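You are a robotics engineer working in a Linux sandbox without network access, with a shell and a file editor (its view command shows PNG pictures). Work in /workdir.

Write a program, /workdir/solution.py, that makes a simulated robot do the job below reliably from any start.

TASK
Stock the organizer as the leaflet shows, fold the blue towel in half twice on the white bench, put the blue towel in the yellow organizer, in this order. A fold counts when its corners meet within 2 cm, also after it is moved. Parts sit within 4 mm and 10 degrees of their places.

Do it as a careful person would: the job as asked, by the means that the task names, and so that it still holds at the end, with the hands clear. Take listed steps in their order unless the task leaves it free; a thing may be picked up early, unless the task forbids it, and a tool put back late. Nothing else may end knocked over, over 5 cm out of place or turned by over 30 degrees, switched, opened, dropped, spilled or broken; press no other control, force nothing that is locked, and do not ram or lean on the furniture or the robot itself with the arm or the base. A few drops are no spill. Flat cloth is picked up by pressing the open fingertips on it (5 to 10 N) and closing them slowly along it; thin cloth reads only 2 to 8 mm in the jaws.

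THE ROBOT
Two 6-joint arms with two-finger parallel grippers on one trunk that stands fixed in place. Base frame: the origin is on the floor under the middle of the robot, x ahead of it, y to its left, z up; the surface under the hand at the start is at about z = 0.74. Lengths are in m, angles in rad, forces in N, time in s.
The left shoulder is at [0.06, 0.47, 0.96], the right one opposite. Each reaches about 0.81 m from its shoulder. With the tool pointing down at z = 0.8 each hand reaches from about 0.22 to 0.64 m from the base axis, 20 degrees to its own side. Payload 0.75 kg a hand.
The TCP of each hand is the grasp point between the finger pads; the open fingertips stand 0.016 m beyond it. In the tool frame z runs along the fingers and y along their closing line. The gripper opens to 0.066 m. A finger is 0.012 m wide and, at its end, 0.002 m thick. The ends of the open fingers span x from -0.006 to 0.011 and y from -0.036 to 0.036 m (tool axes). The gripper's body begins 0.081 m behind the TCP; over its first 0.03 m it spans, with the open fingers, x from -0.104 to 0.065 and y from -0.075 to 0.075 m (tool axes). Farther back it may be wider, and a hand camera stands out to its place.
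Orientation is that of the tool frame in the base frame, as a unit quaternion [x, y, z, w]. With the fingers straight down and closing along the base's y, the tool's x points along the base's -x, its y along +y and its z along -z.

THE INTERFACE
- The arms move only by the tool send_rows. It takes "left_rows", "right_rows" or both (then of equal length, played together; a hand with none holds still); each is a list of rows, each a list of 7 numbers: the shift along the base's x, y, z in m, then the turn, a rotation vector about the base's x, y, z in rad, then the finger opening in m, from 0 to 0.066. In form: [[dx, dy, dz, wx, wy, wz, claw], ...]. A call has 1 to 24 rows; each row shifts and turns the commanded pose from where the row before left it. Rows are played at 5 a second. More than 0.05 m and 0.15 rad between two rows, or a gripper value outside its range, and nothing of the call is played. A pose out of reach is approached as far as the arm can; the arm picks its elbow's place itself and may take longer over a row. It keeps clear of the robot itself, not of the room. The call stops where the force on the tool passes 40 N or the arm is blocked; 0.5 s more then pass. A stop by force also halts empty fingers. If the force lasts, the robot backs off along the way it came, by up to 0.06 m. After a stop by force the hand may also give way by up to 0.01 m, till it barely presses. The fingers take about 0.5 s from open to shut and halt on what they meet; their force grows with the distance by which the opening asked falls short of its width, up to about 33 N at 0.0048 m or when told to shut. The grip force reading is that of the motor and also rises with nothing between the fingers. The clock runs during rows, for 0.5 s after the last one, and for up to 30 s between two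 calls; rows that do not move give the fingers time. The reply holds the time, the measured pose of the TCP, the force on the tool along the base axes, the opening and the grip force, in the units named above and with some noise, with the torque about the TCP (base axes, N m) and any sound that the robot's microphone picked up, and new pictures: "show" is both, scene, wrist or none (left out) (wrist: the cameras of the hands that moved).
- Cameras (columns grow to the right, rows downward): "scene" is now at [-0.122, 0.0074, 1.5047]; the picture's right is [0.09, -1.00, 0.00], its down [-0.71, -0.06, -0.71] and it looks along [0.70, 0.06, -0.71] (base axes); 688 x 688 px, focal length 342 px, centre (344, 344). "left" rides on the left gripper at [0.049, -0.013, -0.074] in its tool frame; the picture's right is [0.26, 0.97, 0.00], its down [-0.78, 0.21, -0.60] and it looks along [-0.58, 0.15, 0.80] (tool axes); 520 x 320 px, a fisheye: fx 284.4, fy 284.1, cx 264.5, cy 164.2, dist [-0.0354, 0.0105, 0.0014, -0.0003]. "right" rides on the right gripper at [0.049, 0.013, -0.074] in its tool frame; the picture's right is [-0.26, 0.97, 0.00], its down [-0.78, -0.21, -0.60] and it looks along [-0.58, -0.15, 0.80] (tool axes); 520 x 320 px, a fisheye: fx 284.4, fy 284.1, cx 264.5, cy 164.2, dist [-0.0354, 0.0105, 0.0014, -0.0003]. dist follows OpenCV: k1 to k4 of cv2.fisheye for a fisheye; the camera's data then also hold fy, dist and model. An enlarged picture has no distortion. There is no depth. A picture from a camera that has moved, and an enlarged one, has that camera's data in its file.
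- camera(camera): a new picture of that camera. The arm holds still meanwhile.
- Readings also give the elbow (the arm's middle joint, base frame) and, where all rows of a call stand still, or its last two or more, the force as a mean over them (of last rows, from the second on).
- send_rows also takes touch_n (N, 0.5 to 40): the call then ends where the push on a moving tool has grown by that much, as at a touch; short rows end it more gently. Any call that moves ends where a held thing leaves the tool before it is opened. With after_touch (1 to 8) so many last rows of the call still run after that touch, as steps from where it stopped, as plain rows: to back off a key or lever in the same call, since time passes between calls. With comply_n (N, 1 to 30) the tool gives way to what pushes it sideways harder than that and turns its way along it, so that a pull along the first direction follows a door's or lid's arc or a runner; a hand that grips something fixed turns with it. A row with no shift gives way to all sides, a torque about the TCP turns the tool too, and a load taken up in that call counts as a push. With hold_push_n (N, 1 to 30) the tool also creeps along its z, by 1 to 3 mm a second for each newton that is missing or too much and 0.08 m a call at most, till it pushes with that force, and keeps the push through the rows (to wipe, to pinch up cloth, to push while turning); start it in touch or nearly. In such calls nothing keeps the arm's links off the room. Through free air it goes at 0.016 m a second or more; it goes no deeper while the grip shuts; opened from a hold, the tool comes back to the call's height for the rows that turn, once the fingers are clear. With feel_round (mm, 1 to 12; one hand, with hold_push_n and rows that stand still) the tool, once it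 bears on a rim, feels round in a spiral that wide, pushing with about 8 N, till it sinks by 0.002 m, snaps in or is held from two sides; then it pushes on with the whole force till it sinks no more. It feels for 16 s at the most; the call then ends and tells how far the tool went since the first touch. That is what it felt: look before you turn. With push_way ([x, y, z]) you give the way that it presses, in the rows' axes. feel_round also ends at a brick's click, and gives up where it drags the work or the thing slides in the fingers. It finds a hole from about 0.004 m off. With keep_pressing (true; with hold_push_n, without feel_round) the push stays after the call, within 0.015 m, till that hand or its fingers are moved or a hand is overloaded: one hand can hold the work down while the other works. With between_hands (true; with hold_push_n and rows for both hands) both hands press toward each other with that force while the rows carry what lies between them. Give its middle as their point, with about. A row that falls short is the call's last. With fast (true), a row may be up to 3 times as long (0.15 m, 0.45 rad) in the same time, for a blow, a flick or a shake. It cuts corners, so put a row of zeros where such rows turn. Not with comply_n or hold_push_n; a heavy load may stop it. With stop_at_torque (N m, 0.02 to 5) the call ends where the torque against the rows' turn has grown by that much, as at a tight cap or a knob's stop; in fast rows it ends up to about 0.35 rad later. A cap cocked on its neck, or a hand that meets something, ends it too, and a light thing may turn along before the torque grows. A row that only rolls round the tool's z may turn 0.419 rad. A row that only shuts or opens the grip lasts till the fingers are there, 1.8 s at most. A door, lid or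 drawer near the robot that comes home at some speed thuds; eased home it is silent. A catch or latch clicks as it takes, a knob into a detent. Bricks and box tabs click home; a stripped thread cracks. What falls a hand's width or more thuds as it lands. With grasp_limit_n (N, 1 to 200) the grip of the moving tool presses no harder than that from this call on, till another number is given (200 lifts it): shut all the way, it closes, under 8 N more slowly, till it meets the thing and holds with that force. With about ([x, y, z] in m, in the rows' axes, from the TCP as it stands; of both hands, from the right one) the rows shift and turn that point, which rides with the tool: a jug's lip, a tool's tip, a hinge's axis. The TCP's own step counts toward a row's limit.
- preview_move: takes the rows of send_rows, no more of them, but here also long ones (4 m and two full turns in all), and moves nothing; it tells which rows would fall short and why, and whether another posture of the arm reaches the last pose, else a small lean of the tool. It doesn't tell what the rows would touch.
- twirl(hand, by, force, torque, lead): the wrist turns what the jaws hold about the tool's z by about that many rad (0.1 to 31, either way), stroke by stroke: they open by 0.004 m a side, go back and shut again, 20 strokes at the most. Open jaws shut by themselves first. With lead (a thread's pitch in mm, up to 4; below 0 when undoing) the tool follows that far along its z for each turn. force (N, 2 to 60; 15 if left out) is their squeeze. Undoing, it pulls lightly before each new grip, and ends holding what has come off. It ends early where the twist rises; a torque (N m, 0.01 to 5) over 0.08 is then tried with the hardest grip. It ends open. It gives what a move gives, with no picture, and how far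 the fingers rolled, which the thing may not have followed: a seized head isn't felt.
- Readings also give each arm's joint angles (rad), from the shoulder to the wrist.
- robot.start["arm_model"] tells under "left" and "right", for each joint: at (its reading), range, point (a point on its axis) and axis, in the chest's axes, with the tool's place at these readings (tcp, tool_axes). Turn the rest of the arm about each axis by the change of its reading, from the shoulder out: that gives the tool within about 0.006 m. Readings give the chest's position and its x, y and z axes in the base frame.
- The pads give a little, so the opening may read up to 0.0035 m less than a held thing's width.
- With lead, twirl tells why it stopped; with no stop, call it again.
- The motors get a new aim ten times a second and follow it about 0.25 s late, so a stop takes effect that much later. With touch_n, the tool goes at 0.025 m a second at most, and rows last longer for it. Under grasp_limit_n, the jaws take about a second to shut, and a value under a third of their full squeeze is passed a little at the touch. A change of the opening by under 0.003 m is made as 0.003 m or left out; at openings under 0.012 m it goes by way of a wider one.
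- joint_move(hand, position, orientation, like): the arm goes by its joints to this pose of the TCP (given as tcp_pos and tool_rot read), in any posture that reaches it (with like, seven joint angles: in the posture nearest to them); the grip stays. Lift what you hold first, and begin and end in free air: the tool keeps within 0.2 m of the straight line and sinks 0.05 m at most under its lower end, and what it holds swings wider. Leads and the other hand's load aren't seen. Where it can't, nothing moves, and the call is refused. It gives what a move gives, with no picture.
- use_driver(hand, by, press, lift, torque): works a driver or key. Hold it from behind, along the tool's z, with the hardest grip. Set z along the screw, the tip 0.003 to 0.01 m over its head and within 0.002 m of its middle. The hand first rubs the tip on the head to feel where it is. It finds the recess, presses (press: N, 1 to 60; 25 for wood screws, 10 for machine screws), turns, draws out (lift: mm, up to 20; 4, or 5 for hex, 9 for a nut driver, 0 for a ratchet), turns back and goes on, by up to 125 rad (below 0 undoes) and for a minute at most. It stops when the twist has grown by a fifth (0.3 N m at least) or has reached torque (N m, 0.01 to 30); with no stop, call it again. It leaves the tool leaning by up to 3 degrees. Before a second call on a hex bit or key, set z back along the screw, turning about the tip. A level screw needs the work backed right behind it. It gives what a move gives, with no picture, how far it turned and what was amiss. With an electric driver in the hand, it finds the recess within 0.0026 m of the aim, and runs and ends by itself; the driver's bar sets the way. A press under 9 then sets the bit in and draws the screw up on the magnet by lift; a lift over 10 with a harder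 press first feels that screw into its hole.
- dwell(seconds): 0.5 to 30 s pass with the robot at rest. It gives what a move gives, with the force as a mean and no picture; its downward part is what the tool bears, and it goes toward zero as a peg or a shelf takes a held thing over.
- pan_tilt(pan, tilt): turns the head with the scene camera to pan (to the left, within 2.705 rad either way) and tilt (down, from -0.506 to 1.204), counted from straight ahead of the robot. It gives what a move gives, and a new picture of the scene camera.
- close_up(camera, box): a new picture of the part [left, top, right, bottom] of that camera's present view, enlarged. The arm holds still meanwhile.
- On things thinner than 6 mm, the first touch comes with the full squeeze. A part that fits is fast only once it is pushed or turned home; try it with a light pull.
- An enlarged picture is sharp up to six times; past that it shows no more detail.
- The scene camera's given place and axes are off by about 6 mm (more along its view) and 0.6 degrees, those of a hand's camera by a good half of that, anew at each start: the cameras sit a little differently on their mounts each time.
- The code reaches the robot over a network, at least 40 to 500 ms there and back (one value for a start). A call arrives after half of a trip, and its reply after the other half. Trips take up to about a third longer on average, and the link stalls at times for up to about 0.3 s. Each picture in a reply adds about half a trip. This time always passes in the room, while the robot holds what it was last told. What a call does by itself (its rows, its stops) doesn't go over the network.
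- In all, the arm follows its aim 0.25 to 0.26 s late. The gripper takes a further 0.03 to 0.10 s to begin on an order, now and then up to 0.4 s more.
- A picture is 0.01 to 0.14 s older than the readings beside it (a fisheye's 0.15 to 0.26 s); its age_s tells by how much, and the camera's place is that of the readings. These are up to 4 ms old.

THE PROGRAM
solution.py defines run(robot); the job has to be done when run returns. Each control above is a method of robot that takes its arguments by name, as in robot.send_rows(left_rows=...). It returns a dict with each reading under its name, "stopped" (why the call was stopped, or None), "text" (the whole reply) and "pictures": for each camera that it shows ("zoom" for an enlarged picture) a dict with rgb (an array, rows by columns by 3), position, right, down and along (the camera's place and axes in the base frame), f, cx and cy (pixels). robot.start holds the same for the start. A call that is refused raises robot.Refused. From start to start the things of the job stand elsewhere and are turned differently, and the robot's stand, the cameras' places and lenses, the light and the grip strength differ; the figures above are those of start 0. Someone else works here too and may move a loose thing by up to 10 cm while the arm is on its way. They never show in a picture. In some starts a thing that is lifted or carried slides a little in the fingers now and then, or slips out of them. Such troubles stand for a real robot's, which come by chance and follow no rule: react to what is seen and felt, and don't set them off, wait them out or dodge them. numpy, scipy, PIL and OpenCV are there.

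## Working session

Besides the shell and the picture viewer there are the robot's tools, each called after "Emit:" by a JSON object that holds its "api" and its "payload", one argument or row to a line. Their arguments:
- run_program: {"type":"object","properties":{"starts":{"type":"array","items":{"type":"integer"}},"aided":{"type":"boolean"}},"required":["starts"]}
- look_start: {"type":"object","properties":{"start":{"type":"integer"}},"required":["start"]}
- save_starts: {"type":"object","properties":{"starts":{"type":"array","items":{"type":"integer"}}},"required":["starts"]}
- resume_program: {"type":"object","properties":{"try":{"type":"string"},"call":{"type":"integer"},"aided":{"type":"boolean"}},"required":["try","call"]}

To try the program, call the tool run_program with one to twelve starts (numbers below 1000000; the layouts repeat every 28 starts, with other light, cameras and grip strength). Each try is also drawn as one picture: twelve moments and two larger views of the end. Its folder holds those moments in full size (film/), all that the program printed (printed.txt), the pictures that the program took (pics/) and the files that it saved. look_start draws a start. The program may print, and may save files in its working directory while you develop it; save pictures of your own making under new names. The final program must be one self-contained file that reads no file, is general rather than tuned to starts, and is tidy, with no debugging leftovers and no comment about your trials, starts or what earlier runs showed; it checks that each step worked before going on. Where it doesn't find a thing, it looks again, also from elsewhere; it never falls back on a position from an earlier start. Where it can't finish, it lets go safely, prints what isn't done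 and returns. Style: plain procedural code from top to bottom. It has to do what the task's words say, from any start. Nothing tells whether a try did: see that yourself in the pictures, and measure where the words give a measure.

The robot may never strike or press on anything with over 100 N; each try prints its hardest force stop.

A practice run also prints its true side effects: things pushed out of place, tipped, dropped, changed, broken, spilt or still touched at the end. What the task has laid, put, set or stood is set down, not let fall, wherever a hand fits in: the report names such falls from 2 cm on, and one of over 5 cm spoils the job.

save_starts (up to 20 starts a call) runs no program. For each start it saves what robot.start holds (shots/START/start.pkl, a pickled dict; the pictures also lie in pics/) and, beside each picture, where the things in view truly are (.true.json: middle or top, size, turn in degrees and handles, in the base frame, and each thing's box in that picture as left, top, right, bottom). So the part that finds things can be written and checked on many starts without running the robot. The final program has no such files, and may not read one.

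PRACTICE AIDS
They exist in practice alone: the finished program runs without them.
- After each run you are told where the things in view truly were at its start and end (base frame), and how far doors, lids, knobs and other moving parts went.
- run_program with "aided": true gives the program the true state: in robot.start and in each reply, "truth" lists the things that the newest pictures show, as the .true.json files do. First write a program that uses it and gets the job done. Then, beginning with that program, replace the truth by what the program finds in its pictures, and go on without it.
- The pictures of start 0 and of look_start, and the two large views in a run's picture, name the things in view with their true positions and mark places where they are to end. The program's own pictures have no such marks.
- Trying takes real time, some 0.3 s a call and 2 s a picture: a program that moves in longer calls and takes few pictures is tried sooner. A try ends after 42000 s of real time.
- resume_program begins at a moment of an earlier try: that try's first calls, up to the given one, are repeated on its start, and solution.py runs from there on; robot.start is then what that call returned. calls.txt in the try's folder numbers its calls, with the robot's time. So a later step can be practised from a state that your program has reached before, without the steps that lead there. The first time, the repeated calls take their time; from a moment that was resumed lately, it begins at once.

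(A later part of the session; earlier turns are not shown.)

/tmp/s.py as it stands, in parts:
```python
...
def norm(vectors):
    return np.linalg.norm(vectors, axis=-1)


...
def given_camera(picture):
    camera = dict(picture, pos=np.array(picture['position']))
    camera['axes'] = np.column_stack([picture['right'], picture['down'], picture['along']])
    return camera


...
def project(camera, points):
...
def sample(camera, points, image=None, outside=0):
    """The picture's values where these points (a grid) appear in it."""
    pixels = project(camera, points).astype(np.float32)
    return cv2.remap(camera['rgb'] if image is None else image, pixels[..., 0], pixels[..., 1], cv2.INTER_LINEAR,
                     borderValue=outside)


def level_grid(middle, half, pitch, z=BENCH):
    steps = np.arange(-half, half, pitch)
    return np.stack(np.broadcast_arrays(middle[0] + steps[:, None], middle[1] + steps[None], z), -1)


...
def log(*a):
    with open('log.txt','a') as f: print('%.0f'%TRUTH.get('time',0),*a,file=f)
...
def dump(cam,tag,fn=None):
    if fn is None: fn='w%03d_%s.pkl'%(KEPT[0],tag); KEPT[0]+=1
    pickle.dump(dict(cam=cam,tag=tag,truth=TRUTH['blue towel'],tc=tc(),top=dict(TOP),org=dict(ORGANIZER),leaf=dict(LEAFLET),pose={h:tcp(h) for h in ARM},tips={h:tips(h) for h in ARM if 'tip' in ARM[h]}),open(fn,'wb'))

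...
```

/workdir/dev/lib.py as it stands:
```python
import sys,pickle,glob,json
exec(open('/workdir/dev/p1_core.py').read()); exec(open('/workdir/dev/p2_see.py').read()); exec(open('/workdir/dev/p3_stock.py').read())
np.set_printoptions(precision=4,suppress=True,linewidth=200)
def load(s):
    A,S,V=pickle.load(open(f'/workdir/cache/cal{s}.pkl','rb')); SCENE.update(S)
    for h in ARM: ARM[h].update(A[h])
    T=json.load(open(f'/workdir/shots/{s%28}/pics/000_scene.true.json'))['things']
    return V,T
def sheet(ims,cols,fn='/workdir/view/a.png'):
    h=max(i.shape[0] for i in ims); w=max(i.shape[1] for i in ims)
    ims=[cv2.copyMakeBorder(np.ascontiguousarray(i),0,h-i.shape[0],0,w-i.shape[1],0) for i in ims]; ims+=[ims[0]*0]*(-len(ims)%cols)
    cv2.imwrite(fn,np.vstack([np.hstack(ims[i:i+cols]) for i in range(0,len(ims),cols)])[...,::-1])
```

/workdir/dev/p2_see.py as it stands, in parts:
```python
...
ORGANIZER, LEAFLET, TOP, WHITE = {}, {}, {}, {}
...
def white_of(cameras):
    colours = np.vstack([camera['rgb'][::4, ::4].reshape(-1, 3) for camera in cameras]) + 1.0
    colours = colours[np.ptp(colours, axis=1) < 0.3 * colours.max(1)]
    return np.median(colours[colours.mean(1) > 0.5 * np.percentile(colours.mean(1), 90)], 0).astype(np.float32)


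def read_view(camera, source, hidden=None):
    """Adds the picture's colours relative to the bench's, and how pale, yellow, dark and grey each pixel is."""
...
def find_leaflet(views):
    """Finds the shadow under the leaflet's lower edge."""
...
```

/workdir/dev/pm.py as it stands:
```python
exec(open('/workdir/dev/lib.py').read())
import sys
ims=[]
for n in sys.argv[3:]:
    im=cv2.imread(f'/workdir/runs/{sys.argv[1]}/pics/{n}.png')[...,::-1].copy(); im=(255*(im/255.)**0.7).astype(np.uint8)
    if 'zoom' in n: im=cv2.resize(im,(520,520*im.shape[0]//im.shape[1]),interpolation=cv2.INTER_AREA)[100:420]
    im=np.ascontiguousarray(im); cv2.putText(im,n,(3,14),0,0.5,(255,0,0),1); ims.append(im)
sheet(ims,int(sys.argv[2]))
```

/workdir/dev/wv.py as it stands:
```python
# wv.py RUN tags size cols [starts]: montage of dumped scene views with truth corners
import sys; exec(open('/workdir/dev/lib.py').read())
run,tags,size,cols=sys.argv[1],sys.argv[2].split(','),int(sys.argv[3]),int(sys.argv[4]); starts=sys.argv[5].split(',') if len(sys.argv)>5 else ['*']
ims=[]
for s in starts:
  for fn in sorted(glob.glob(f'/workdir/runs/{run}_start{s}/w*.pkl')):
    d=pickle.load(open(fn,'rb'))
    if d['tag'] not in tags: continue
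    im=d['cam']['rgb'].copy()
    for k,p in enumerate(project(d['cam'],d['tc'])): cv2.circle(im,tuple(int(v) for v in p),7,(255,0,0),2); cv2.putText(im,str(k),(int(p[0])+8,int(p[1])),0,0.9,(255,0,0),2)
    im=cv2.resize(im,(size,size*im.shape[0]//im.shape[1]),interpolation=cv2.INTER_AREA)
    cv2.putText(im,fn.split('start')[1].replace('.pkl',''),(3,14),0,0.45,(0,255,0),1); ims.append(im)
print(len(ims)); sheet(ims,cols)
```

```bash
cd /workdir; python3 - <<'E'
exec(open('/workdir/dev/lib.py').read())
ims=[]
for fn,c in (('025_start2/top01',(0.37,0.15)),('025_start2/top02',(0.37,0.1)),('025_start2/top03',(0.56,-0.19))):
    d=pickle.load(open(f'runs/{fn}.pkl','rb')); g=level_grid(c,0.19,0.0007,0.743); im=sample(d['cam'],g)[::-1,::-1].copy(); im=(255*(im/255.)**0.6).astype(np.uint8); ims.append(im)
sheet(ims,3)
E
python3 -c "
import json
for s in range(0,28,3):
    T=json.load(open(f'/workdir/shots/{s}/pics/000_scene.true.json'))['things']; t=[t for t in T if 'towel' in t['name']][0]; print(s,{k:v for k,v in t.items() if k in('size','lies_open','centre')})
print(t)"
```

```text
0 {'centre': [0.475, 0.37, 0.755], 'lies_open': 0.36}
3 {'centre': [0.442, 0.368, 0.759], 'lies_open': 0.27}
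6 {'centre': [0.6, 0.361, 0.758], 'lies_open': 0.31}
9 {'centre': [0.629, 0.343, 0.758], 'lies_open': 0.3}
12 {'centre': [0.5, 0.29, 0.758], 'lies_open': 0.27}
15 {'centre': [0.494, 0.263, 0.758], 'lies_open': 0.34}
18 {'centre': [0.487, 0.256, 0.759], 'lies_open': 0.27}
21 {'centre': [0.541, 0.403, 0.767], 'lies_open': 0.19}
24 {'centre': [0.409, 0.237, 0.755], 'lies_open': 0.35}
27 {'centre': [0.497, 0.365, 0.755], 'lies_open': 0.37}
{'name': 'blue towel', 'centre': [0.497, 0.365, 0.755], 'corners': [[0.432, 0.429, 0.746], [0.431, 0.289, 0.757], [0.594, 0.313, 0.761], [0.574, 0.512, 0.741]], 'top_z': 0.795, 'own_corners': [[0.461, 0.36, 0.741], [0.455, 0.277, 0.768], [0.545, 0.287, 0.741], [0.574, 0.512, 0.741]], 'lies_open': 0.37, 'box': [193, 299, 262, 346]}
```

View /workdir/view/a.png

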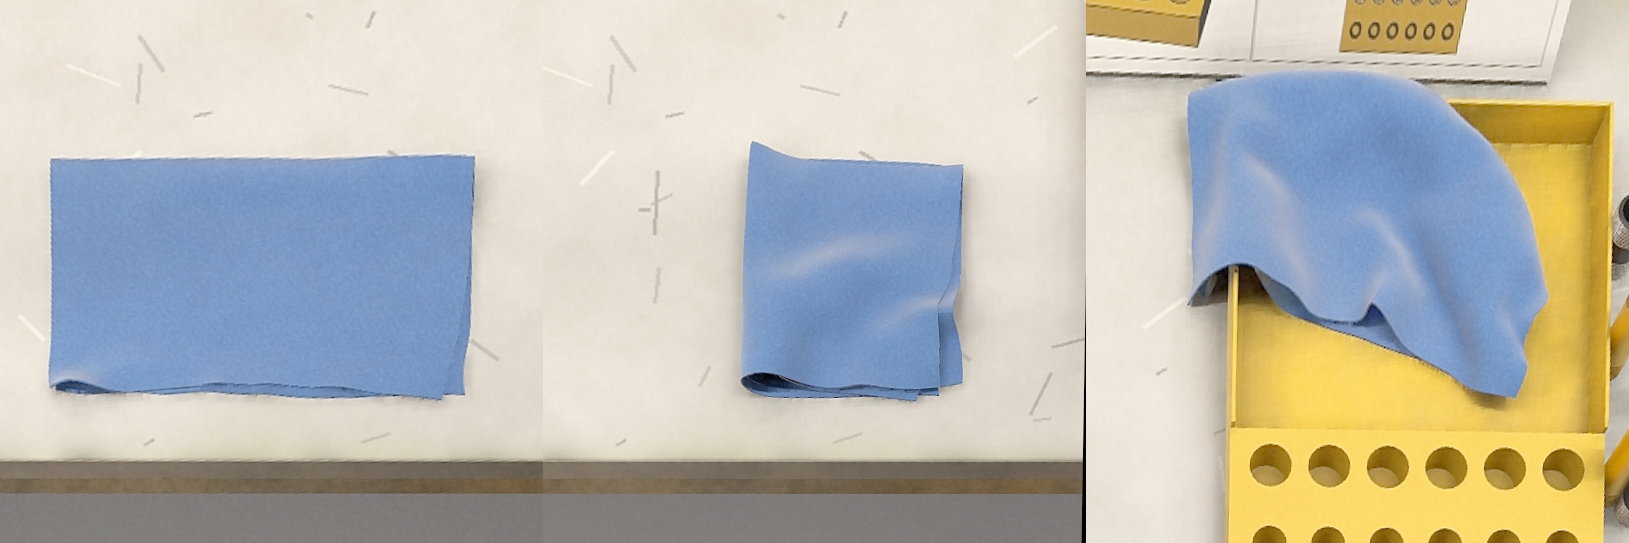

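```bash
cd /workdir; python3 - <<'E'
exec(open('/workdir/dev/lib.py').read())
ims=[]
for fn in sorted(glob.glob('runs/025_start[01246]/w*_taut.pkl')):
    d=pickle.load(open(fn,'rb')); cam=d['cam']
    for h in ('left','right'):
        t=d['tips'][h]; p=project(cam,t); k=np.argmin(norm(d['tc']-t)); c=project(cam,d['tc'][k])
        M=np.array([[2.2,0,130-2.2*p[0]],[0,2.2,110-2.2*p[1]]]); im=cv2.warpAffine(cam['rgb'],M,(260,260),flags=cv2.INTER_CUBIC); im=(255*(im/255.)**0.55).astype(np.uint8)
        cv2.circle(im,(130,110),2,(0,255,0),-1); cv2.circle(im,tuple(int(v) for v in M@[*c,1]),3,(255,0,0),1)
        cv2.putText(im,fn[14]+h[0]+str((1e3*(d['tc'][k]-t)).round().astype(int).tolist()),(3,252),0,0.45,(255,0,0),1); ims.append(im)
sheet(ims,6)
for s in (0,1,2,3,4,6,7,8,9):
    D=np.array([pickle.load(open(fn,'rb'))['tc'] for fn in glob.glob(f'runs/025_start{s}/*.pkl')])
    print(s,(1e3*norm(D-np.roll(D,-1,1)).max(0)).round(), [l.split()[0]+l.split()[3][0]+l.split()[-13][1:] for l in open(f'runs/025_start{s}/log.txt') if ' TOP ' in l])
E
```

```text
0 [294. 335. 289. 330.] ['28d.36', '55d.36', '101p.64', '156p.65', '206F.46', '206d.46']
1 [284. 196. 286. 307.] ['27d.29', '56d.57', '82p.73', '139F.34', '139d.34', '180d.34']
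2 [291. 337. 297. 328.] ['26p.38', '81F.5', '106F.25', '143T.36']
3 [281. 224. 285. 328.] ['22d.27', '60d.5', '77d.67', '98d.9', '132d.88', '147d.87', '168d.88', '190d.9', '206d.88']
4 [298. 323. 289. 323.] ['28d.3', '61p.4', '115F.49', '115p.49', '196F.48', '196p.48']
6 [276. 335. 293. 326.] ['27d.31', '57d.67', '95d.75', '120p.76', '194F.44', '194p.44']
7 [231. 326. 283. 262.] ['25d.28', '75p.62', '124d.24', '160d.3', '218d.55']
8 [204. 332. 293. 283.] ['27d.34', '85p.54', '151d.57', '181d.72', '206p.91']
9 [238. 329. 264. 253.] ['27d.3', '70d.31', '107d.57', '144d.75', '167d.76', '206d.87']
```

View /workdir/view/a.png

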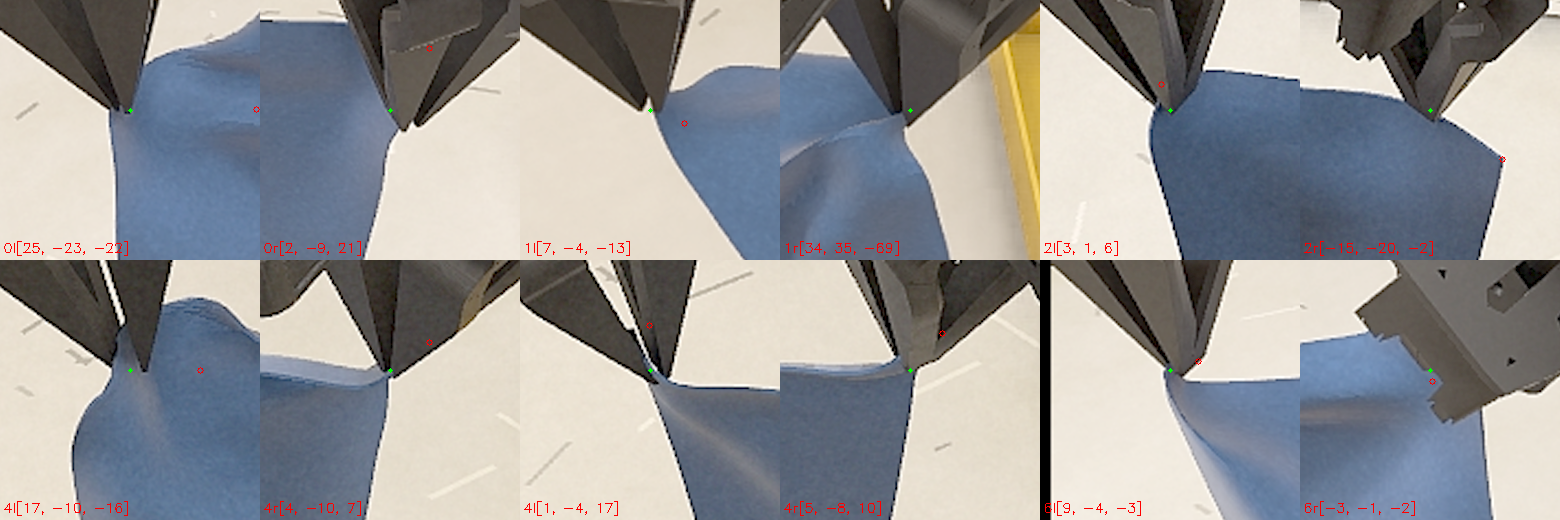

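```bash
cd /workdir
sed -n 1,112p dev/p3_stock.py; grep -n "^def \|^[A-Z_, ]* = " dev/p2_see.py | cut -c1-170; python3 - <<'E'
exec(open('/workdir/dev/lib.py').read())
for s in range(28):
    T={t['name']:t for t in json.load(open(f'/workdir/shots/{s}/pics/000_scene.true.json'))['things']}
    o=T['yellow organizer']; l=[t for n,t in T.items() if 'leaflet' in n]; b=T['white bench']
    print(s,o['centre'][:2],o['yaw']+90,'n %.3f'%(b['centre'][0]-0.34),(l[0]['centre'],l[0]['yaw']) if l else '', end=' | ')
print(l,b)
E
```

```text
# ---------------------------------------------------------------- keeping the gripper clear of things

# The gripper's rail, cameras and motor as boxes in the tool's axes: middle and half size.
BODY = [((0, 0, -0.096), (0.03, 0.075, 0.015)), ((0.056, 0, -0.082), (0.011, 0.025, 0.011)),
        ((-0.07, 0, -0.12), (0.034, 0.025, 0.025)), ((0, 0, -0.16), (0.04, 0.035, 0.05))]
MAP = level_grid((0.55, 0.05), 0.8, 0.002)[200:-200]
MARGINS = {0.002: np.inf, 0.005: 3.0, 0.009: 1.0, 0.015: 0.3}    # what it costs to come closer to a thing


def gripper_points(opening):
    parts = [finger_points(opening, side) for side in (-1, 1)]
    for middle, half in BODY:
        box = np.stack(np.meshgrid(*[np.linspace(-1, 1, int(size / 0.009) + 2) for size in half]), -1).reshape(-1, 3)
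        parts.append(middle + box[(np.abs(box[:, 0]) == 1) | (box[:, 2] == 1)] * half)
    return np.vstack(parts)


def height_map(but=None):
    """How high things stand on the bench."""
    gap, local = organizer_gap(MAP), in_organizer(MAP)
    heights = np.where((-0.005 < gap) & (gap < 0) & (local[..., 0] > -0.058), WALL, ground(MAP))
    behind, aside = np.moveaxis((MAP[..., :2] - LEAFLET['pose'][:2]) @ rot_z(LEAFLET['pose'][2])[:2, :2], -1, 0)
    heights = np.maximum(heights, BENCH + np.clip(3 * behind + 0.015, 0, 0.29) * (np.abs(aside) < 0.218))
    heights = np.maximum(heights, BENCH + 0.06 * TOP['towel'])
    for nipple in NIPPLES:
        if nipple is not but and nipple['state'] in ('loose', 'seated'):
            end = nipple['length'] / 2 * nipple['axis']
            offset = MAP[..., :2] - nipple['middle'][:2]
            along = np.clip(offset @ end[:2] / max(end[:2] @ end[:2], 1e-9), -1, 1)
            top = nipple['middle'][2] + abs(end[2]) + nipple['radius'] * norm(nipple['axis'][:2])
            heights = np.maximum(heights, top * (norm(offset - along[..., None] * end[:2]) < nipple['radius'] + 0.001))
    return heights.astype(np.float32)


def widened(heights, margin):
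    return cv2.dilate(heights, cv2.getStructuringElement(cv2.MORPH_ELLIPSE, (2 * round(margin / 0.002) + 1,) * 2))


def height_at(heights, points):
    cells = np.clip(np.rint((points[..., :2] - MAP[0, 0, :2]) / 0.002).astype(int), 0, np.subtract(heights.shape, 1))
    return heights[cells[..., 0], cells[..., 1]]


def sunk(heights, points, positions, axes):
    """How deep the tool's points lie under a height map, for each pose."""
    placed = positions[..., None, :] + points @ np.swapaxes(axes, -1, -2)
    return (height_at(heights, placed) - placed[..., 2]).max(-1)


def travel(robot, hand, goal, heights, load=(), grip=None):
    """Goes up, over what stands in the way, and down to a pose, with a load given as points in the tool's axes.
    Tells whether nothing stopped it."""
    start = tcp(hand)
    points = np.vstack([gripper_points(ARM[hand]['width']), gripper_points(grip or 0), np.reshape(load, (-1, 3))])
    positions, axes = map(np.array, zip(start, *line(hand, start, goal, 0.04)))
    need = positions[:, 2] + sunk(widened(heights, 0.022), points, positions, axes) + 0.018
    need = np.max([need, np.r_[need[1:], goal[0][2]], np.r_[start[0][2], need[:-1]]], axis=0)
    k = 0
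    while k < len(need) - 1:
        ahead = k + 1 + np.argmax((need[k + 1:] - need[k]) / np.arange(1, len(need) - k))
        need[k:ahead + 1] = np.linspace(need[k], need[ahead], ahead - k + 1)
        k = ahead
    positions[:, 2] = need
    way = list(zip(positions, axes))
    path = (line(hand, start, way[0], 0.025) + way[:1]) * bool(need[0] > start[0][2] + 0.004) + way[1:]
    if need[-1] > goal[0][2] + 0.004:
        path += way[-1:] + line(hand, way[-1], goal, 0.025)
    return not follow(robot, {hand: path + path[-1:]}, grip)['stopped']


def park(robot, hand):
    for _ in range(3):
        if norm(tcp(hand)[0] - parked(hand)[0]) > 0.05:
            travel(robot, hand, parked(hand), height_map())


def look_pose(hand, near, nipple, points, worth, opening, load=None):
    """A free pose close to this one from which the hand's camera sees enough of these points, by what each is worth."""
    shifts = np.array(np.meshgrid(np.arange(-0.04, 0.07, 0.02), np.arange(-0.045, 0.05, 0.015), np.arange(0, 0.17, 0.015)))
    shifts, turns = shifts.reshape(3, -1).T, np.array([0, -0.4, 0.4, -0.9, 0.9])[:, None]
    pivot, flat = points[np.argmax(worth)], rot_z(yaw_of(hand, near))
    positions = pivot + (near[0] - pivot + shifts * [-1, 1, 1] @ flat.T) @ np.swapaxes(rot_z(turns[:, 0]), 1, 2)
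    positions, axes = positions.reshape(-1, 3), np.repeat(rot_z(turns[:, 0]) @ near[1], len(shifts), axis=0)
    carried = [] if load is None else [load]
    free = reaches(hand, positions, axes, REACH + 0.005)
    bulk = np.vstack([gripper_points(opening)] + carried)
    free[free] = sunk(widened(height_map(), 0.009), bulk, positions[free], axes[free]) < -0.015
    camera, heights = ARM[hand]['camera'], height_map(nipple)
    local = (points - positions[:, None]) @ axes
    hidden = covered(camera, finger_hulls(opening) + carried, 8)
    hidden[:12], hidden[-12:], hidden[:, :12], hidden[:, -12:] = 1, 1, 1, 1
    seen = sample(camera, local, hidden, 1) == 0
    eyes = positions + axes @ camera['pos']
    for distance in np.arange(0.016, 0.13, 0.008):
        on_the_way = points + distance * unit(eyes[:, None] - points)
        seen &= height_at(heights, on_the_way) < on_the_way[..., 2]
    costs = 2 * np.maximum(1 - seen @ worth, 0) + (5 * norm(shifts) + 0.4 * np.abs(turns)).ravel() + 10 * ~free
    log('    look pose', mm(positions[np.argmin(costs)] - near[0]), '%.2f seen %.2f' % (costs.min(), (seen @ worth)[np.argmin(costs)]))
    return positions[np.argmin(costs)], axes[np.argmin(costs)]


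def point_of(hand, point):
    """Where a point given in the tool's axes is."""
    position, axes = tcp(hand)
    return position + axes @ point


def lift(robot, hand, height, step=0.006):
    position, axes = tcp(hand)
    move(robot, hand, position + height * UP, axes, step)
5:FLOOR, BLOCK, WALL = 0.744, 0.764, 0.77      # heights of the organizer
6:HALF_ORGANIZER = np.array([0.165, 0.128])    # its x runs from the labels to the tray
7:THREAD = 0.0129                              # the length of a nipple's threaded ends
8:KINDS = {'brass': {'radius': 0.0106, 'bore': 0.0077, 'row': -0.130, 'hole': 0.01165},
12:NIPPLES = [dict(KINDS[kind], kind=kind, name=f'{1.5 + size / 2:g} in {kind} nipple', length=0.0254 * (1.5 + size / 2),
16:ORGANIZER, LEAFLET, TOP, WHITE = {}, {}, {}, {}
19:def on_organizer(local, z, pose=None):
27:def in_organizer(points):
31:def organizer_gap(points):
36:def ground(points):
41:def seat_of(nipple):
47:def ramp(values, zero, one):
51:def white_of(cameras):
57:def read_view(camera, source, hidden=None):
71:FINGER = np.array([(0.016, -0.004, 0.008, 0.0, 0.003), (-0.034, -0.024, 0.022, 0.006, 0.02), (-0.081, -0.026, 0.026, 0.008, 0.028)])
74:def finger_points(opening, side):
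80:def finger_hulls(opening):
84:def hand_look(robot, hand):
88:def blanked(view, clouds):
93:def scene_look(robot, middle, half):
97:def climb(score, start, steps, rounds=4):
111:def edge_strength(view, points, outward):
119:def find_bench(views):
131:def bench_margin(points):
135:def organizer_pattern(local):
141:def organizer_likeness(view, points):
146:def fit_holes(view, pose, turn):
165:def fit_block(views, nipple):
200:def find_organizer(view):
215:def find_leaflet(views):
232:def nipple_outline(nipple, middle, axis, margin=0.0):
238:def without(view, nipples):
244:def nipple_axes(eye, middles, axes):
253:def ring(along, radius, degrees):
257:def nipple_pattern(nipple):
276:def nipple_scores(views, nipple, middles, axes):
289:def resting(nipple, rows):
296:def row_of(nipple):
300:def rest_at(nipple, row):
305:def fit_resting(views, nipple, row, step=0.002):
309:def likelihood(views, nipple, rows):
315:def best_place(views, nipple, lying):
335:def find_nipples(views, postures):
352:def nipple_edges(view, nipple, middles, axes):
365:def fit_closely(view, nipple):Traceback (most recent call last):
  File "<stdin>", line 5, in <module>
KeyError: 'centre'
```

```bash
cd /workdir; sed -n '19,46p;84,133p;200,230p' dev/p2_see.py; grep -n "def place_organizer" -A8 dev/p3_stock.py; grep -n "def look_over_bench" -A26 dev/p3_stock.py; python3 - <<'E'
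exec(open('/workdir/dev/lib.py').read())
T=json.load(open(f'/workdir/shots/0/pics/000_scene.true.json'))['things']; print([t for t in T if 'nipple' not in t['name'] and 'towel' not in t['name']])
E
```

```text
def on_organizer(local, z, pose=None):
    """Points given in the organizer's axes, for one pose (x, y, yaw) of it or many."""
    x, y, yaw = np.moveaxis(np.asarray(ORGANIZER['pose'] if pose is None else pose), -1, 0).reshape(
        (3,) + np.shape(pose)[:-1] + (1,) * (np.ndim(local) - 1))
    a, b = np.moveaxis(np.asarray(local), -1, 0)
    return np.stack(np.broadcast_arrays(x + a * np.cos(yaw) - b * np.sin(yaw), y + a * np.sin(yaw) + b * np.cos(yaw), z), -1)


def in_organizer(points):
    return (points[..., :2] - ORGANIZER['pose'][:2]) @ rot_z(ORGANIZER['pose'][2])[:2, :2]


def organizer_gap(points):
    outside = np.abs(in_organizer(points)) - HALF_ORGANIZER
    return norm(np.maximum(outside, 0)) + np.minimum(outside.max(-1), 0)


def ground(points):
    """The height of what a thing would rest on at these points."""
    return np.where(organizer_gap(points) > 0, BENCH, np.where(in_organizer(points)[..., 0] < -0.055, BLOCK, FLOOR))


def seat_of(nipple):
    return on_organizer(nipple['place'], FLOOR + nipple['length'] / 2)


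# ---------------------------------------------------------------- reading pictures

def hand_look(robot, hand):
    return read_view(hand_view(robot, hand), hand, covered(ARM[hand]['camera'], finger_hulls(ARM[hand]['width']), 2))


def blanked(view, clouds):
    seen = 1 - covered(view, clouds)[..., None]
    return dict(view, colour=view['colour'] * seen, classes=view['classes'] * seen)


def scene_look(robot, middle, half):
    return read_view(scene_zoom(robot, at(middle, BENCH + 0.02), half), 'scene')


def climb(score, start, steps, rounds=4):
    """Goes uphill on a function that scores many parameter rows at once, with ever shorter steps."""
    moves = np.array(np.meshgrid(*[[0, -1, 1]] * len(start))).reshape(len(start), -1).T
    best, steps = np.array(start, float), np.array(steps, float)
    for _ in range(rounds):
        for _ in range(8):
            scores = score(best + moves * steps)
            best = best + moves[np.argmax(scores)] * steps
            if np.argmax(scores) == 0:
                break
        steps = steps / 2
    return best, scores.max()


def edge_strength(view, points, outward):
    """The change in colour across contours, and whether both of their sides are in sight."""
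    inside, outside = (sample(view, points + way * outward, view['colour']) for way in (-1, 1))
    return (outside - inside)[..., :3], np.minimum(inside[..., 3], outside[..., 3]) > 0.99


# ---------------------------------------------------------------- finding the bench, the organizer and the leaflet

def find_bench(views):
    """Finds the near, left and right edges of the bench's top, each as a point and the way inward from it."""
    grid = level_grid((0.55, 0.1), 0.9, 0.004)[115:-170]
    pale = np.max([sample(view, grid, view['classes'])[..., 0] for view in views], axis=0) > 0.5
    _, labels, stats, _ = cv2.connectedComponentsWithStats(cv2.morphologyEx(pale.astype(np.uint8), cv2.MORPH_OPEN, np.ones((5, 5))))
    points = grid[np.isin(labels, 1 + np.flatnonzero(stats[1:, 4] > 2000)), :2]
    yaw = min(np.radians(np.arange(-10, 10.1, 0.25)),
              key=lambda yaw: np.mean(points @ heading(yaw)) - np.percentile(points @ heading(yaw), 0.3))
    TOP['inward'] = np.array([heading(yaw), heading(yaw + np.pi / 2), heading(yaw - np.pi / 2)])
    TOP['edges'] = np.percentile(points @ TOP['inward'].T, 0.1, axis=0)


def bench_margin(points):
    return (points[..., :2] @ TOP['inward'].T - TOP['edges']).min(-1)

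def find_organizer(view):
    grid = level_grid((0.5, -0.08), 0.56, 0.004, BLOCK)[25:-25]
    likeness, best = organizer_likeness(view, grid), (0, None)
    patch = level_grid((0.002, 0.002), 0.236, 0.004)[..., :2]
    for yaw in np.radians(np.arange(-180, 180, 3)):
        pattern = organizer_pattern(patch @ rot_z(yaw)[:2, :2])
        _, score, _, (column, row) = cv2.minMaxLoc(cv2.matchTemplate(likeness, pattern, cv2.TM_CCORR))
        if score / np.abs(pattern).sum() > best[0]:
            best = score / np.abs(pattern).sum(), np.r_[grid[row, column, :2] - patch[0, 0], yaw]
    if best[0] < 0.3:
        return None
    pose, contrast = fit_holes(view, best[1], 0.012)
    return pose if contrast > 0.15 else best[1]


def find_leaflet(views):
    """Finds the shadow under the leaflet's lower edge."""
    best = (0,)
    for yaw in np.radians(np.arange(-24, 24.1, 0.5)):
        grid = (level_grid((0, 0), 0.45, 0.002)[110:-110] - BENCH * UP) @ rot_z(yaw).T + [0.72, -0.08, BENCH]
        light = np.max([sample(view, grid, view['colour'])[..., 2] for view in views], axis=0)
        step = np.clip(light[2:] - light[:-2], -0.15, 0.15) * (light[2:] > 0.6) * (light[:-2] > 0.3)
        along = cv2.blur(step, (210, 1), borderType=cv2.BORDER_CONSTANT)
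        _, score, _, (column, row) = cv2.minMaxLoc(along - 0.25 * np.maximum(grid[1:-1, :, 0] - 0.7, 0))
        best = max(best, (score, *grid[row, column, :2], yaw))
    if best[0] > 0.05:
        LEAFLET['pose'] = np.array(best[1:])
    return best[0] > 0.05


# ---------------------------------------------------------------- finding nipples
223:def place_organizer(pose):
224-    ORGANIZER['pose'] = pose
225-    for nipple in NIPPLES:
226-        if nipple['state'] == 'seated':
227-            nipple['middle'] = seat_of(nipple)
228-
229-
230-def in_state(state):
231-    return [nipple for nipple in NIPPLES if nipple['state'] == state]
234:def look_over_bench(robot):
235-    """Parks the arms and finds the organizer, the leaflet and the towel with the scene camera. Returns its views."""
236-    for hand in ARM:
237-        park(robot, hand)
238-    for middle, half in (((0.55, 0.03), 0.31), ((0.5, 0.0), 0.45), ((0.5, -0.1), 0.26)):
239-        views = [scene_look(robot, middle, half), scene_look(robot, (0.66, -0.36), 0.26), scene_look(robot, (0.38, -0.42), 0.26)]
240-        pose = find_organizer(views[0])
241-        if pose is not None and find_leaflet(views[:2]):
242-            break
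243-    else:
244-        raise GiveUp('the organizer or the leaflet is not to be seen')
245-    if not in_state('seated') or organizer_gap(on_organizer(HALF_ORGANIZER * [[1, 1], [-1, -1], [1, -1], [-1, 1]], 0, pose)).max() > 0.015:
246-        place_organizer(pose)
247-    TOP['towel'] = is_blue(sample(views[0], MAP + 0.02 * UP)) & (bench_margin(MAP) > 0.03)
248-    return views
249-
250-
251-def bore_shows(view, nipple):
252-    """How much of a seated nipple's dark bore shows at the height of its top."""
253-    tops = level_grid(nipple['middle'], 0.0045, 0.001, FLOOR + nipple['length']).reshape(-1, 1, 3)
254-    bore, rim = (sample(view, tops + np.array(ring(0, radius, range(0, 360, 30)))[:, ::-1], view['classes'])[..., 2].mean(1)
255-                 for radius in (0.6 * nipple['bore'], nipple['radius'] - 0.001))
256-    return (bore - rim * (nipple['kind'] == 'brass')).max()
257-
258-
259-def check_nipples(views):
260-    """Counts the nipples as lost that don't show where they are thought to be."""
[{'name': 'yellow organizer', 'centre': [0.462, 0.026, 0.755], 'size': [0.256, 0.33, 0.03], 'yaw': -81.0, 'tilt': 0, 'foot_top_z': [0.74, 0.77], 'box': [310, 339, 415, 445]}, {'name': 'white bench', 'top': [0.595, 0.215, 0.74], 'size': [1.28, 0.68], 'yaw': -90.0}, {'name': 'yellow organizer', 'top': [0.516, 0.034, 0.744], 'size': [0.246, 0.212], 'yaw': -81.0}]
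```

```bash
cd /workdir; cat > /tmp/lay.py <<'E'
exec(open('/workdir/dev/lib.py').read())
out={}
for s in range(28):
    T=json.load(open(f'/workdir/shots/{s}/pics/000_scene.true.json'))['things']
    o=[t for t in T if t['name']=='yellow organizer' and 'centre' in t][0]; b=[t for t in T if t['name']=='white bench'][0]
    cam=given_camera(pickle.load(open(f'shots/{s}/start.pkl','rb'))['pictures']['scene']); WHITE['scene']=white_of([cam]); LEAFLET.clear()
    find_leaflet([read_view(cam,'scene')])
    out[s]=dict(org=np.r_[o['centre'][:2],np.radians(o['yaw']+90)],n=b['top'][0]-0.34,left=b['top'][1]+0.64,leaf=LEAFLET.get('pose'))
    print(s,o['centre'][:2],o['yaw']+90,'n %.3f'%out[s]['n'],b['yaw'],LEAFLET.get('pose'))
pickle.dump(out,open('cache/layouts.pkl','wb'))
for s in (0,1,2,3,4,6,7,8,9):
    d=pickle.load(open(f'runs/025_start{s}/top00.pkl','rb')); print(s,d['leaf']['pose'],d['top']['edges'],d['top']['inward'][0])
E
python3 /tmp/lay.py
```

```text
0 [0.462, 0.026] 9.0 n 0.255 -90.0 [ 0.668  -0.055   0.1396]
1 [0.446, -0.05] 5.0 n 0.255 -90.0 [ 0.6426 -0.1195  0.0698]
2 [0.496, -0.048] -2.0 n 0.255 -90.0 [ 0.7188 -0.124  -0.0262]
3 [0.454, 0.026] -7.0 n 0.255 -90.0 [ 0.6779 -0.2074 -0.1396]
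4 [0.461, -0.116] 13.0 n 0.255 -90.0 [ 0.711  -0.1515 -0.0698]
5 [0.485, 0.12] 3.0 n 0.255 -90.0 [0.7024 0.1617 0.1222]
6 [0.545, 0.011] 94.0 n 0.355 -90.0 [ 0.7052 -0.0005  0.0349]
7 [0.514, 0.013] 31.0 n 0.305 -90.0 [0.7389 0.0405 0.0262]
8 [0.463, 0.069] 0.0 n 0.255 -90.0 [ 0.6858  0.0293 -0.0349]
9 [0.57, 0.001] 72.0 n 0.355 -90.0 [ 0.7055 -0.0556 -0.3491]
10 [0.44, -0.026] 6.0 n 0.255 -90.0 [ 0.6291 -0.047   0.0785]
11 [0.529, -0.024] -7.0 n 0.305 -90.0 [ 0.7361 -0.0399 -0.1484]
12 [0.459, -0.084] -5.0 n 0.255 -90.0 [ 0.6541 -0.029  -0.1309]
13 [0.549, 0.05] 6.0 n 0.355 -90.0 [0.8123 0.0216 0.0785]
14 [0.481, 0.057] 9.0 n 0.255 -90.0 [0.691  0.0061 0.192 ]
15 [0.47, -0.014] 15.0 n 0.255 -90.0 [0.6406 0.0898 0.2443]
16 [0.472, -0.039] -9.0 n 0.255 -90.0 [ 0.6355 -0.1274 -0.1571]
17 [0.489, -0.046] -7.0 n 0.255 -90.0 [ 0.7153 -0.1137 -0.0785]
18 [0.473, -0.006] 13.0 n 0.255 -90.0 [0.6593 0.103  0.2269]
19 [0.466, -0.025] 21.0 n 0.255 -90.0 [0.6338 0.065  0.3578]
20 [0.528, -0.062] -18.0 n 0.305 -90.0 [ 0.697  -0.1377 -0.3142]
21 [0.551, 0.069] 3.0 n 0.355 -90.0 [ 0.7506 -0.0015  0.0175]
22 [0.457, -0.026] -5.0 n 0.255 -90.0 [ 0.6664  0.0222 -0.1047]
23 [0.513, -0.088] 81.0 n 0.255 -90.0 [ 0.6766 -0.1042 -0.192 ]
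24 [0.429, -0.008] 4.0 n 0.205 -90.0 [0.6077 0.0152 0.0436]
25 [0.53, -0.144] -11.0 n 0.305 -90.0 [ 0.741  -0.0981 -0.1833]
26 [0.471, -0.039] 17.0 n 0.255 -90.0 [ 0.6925 -0.1675 -0.0175]
27 [0.462, -0.046] 12.0 n 0.255 -90.0 [ 0.6964 -0.1159 -0.096 ]
0 [ 0.7462 -0.0562 -0.0087] [ 0.2516 -0.4262 -0.8672] [ 0.9998 -0.0175]
1 [ 0.678  -0.1849 -0.1484] [ 0.2409 -0.5276 -0.7631] [ 0.9999 -0.0131]
2 [ 0.6994 -0.1156 -0.0175] [ 0.242 -0.628 -0.66 ] [1. 0.]
3 [ 0.7012 -0.1379 -0.1484] [ 0.2536 -0.5329 -0.7622] [ 1.     -0.0044]
4 [ 0.6976 -0.1605 -0.0785] [ 0.243  -0.6293 -0.6628] [ 1.     -0.0044]
6 [ 0.7852 -0.2026 -0.2356] [ 0.342 -0.528 -0.768] [1. 0.]
7 [ 0.7573 -0.129   0.0262] [ 0.29  -0.484 -0.812] [1. 0.]
8 [ 0.6865  0.0169 -0.0262] [ 0.246  -0.428  -0.8656] [ 1.     -0.0087]
9 [ 0.79  -0.124  0.   ] [ 0.342 -0.528 -0.764] [1. 0.]
```

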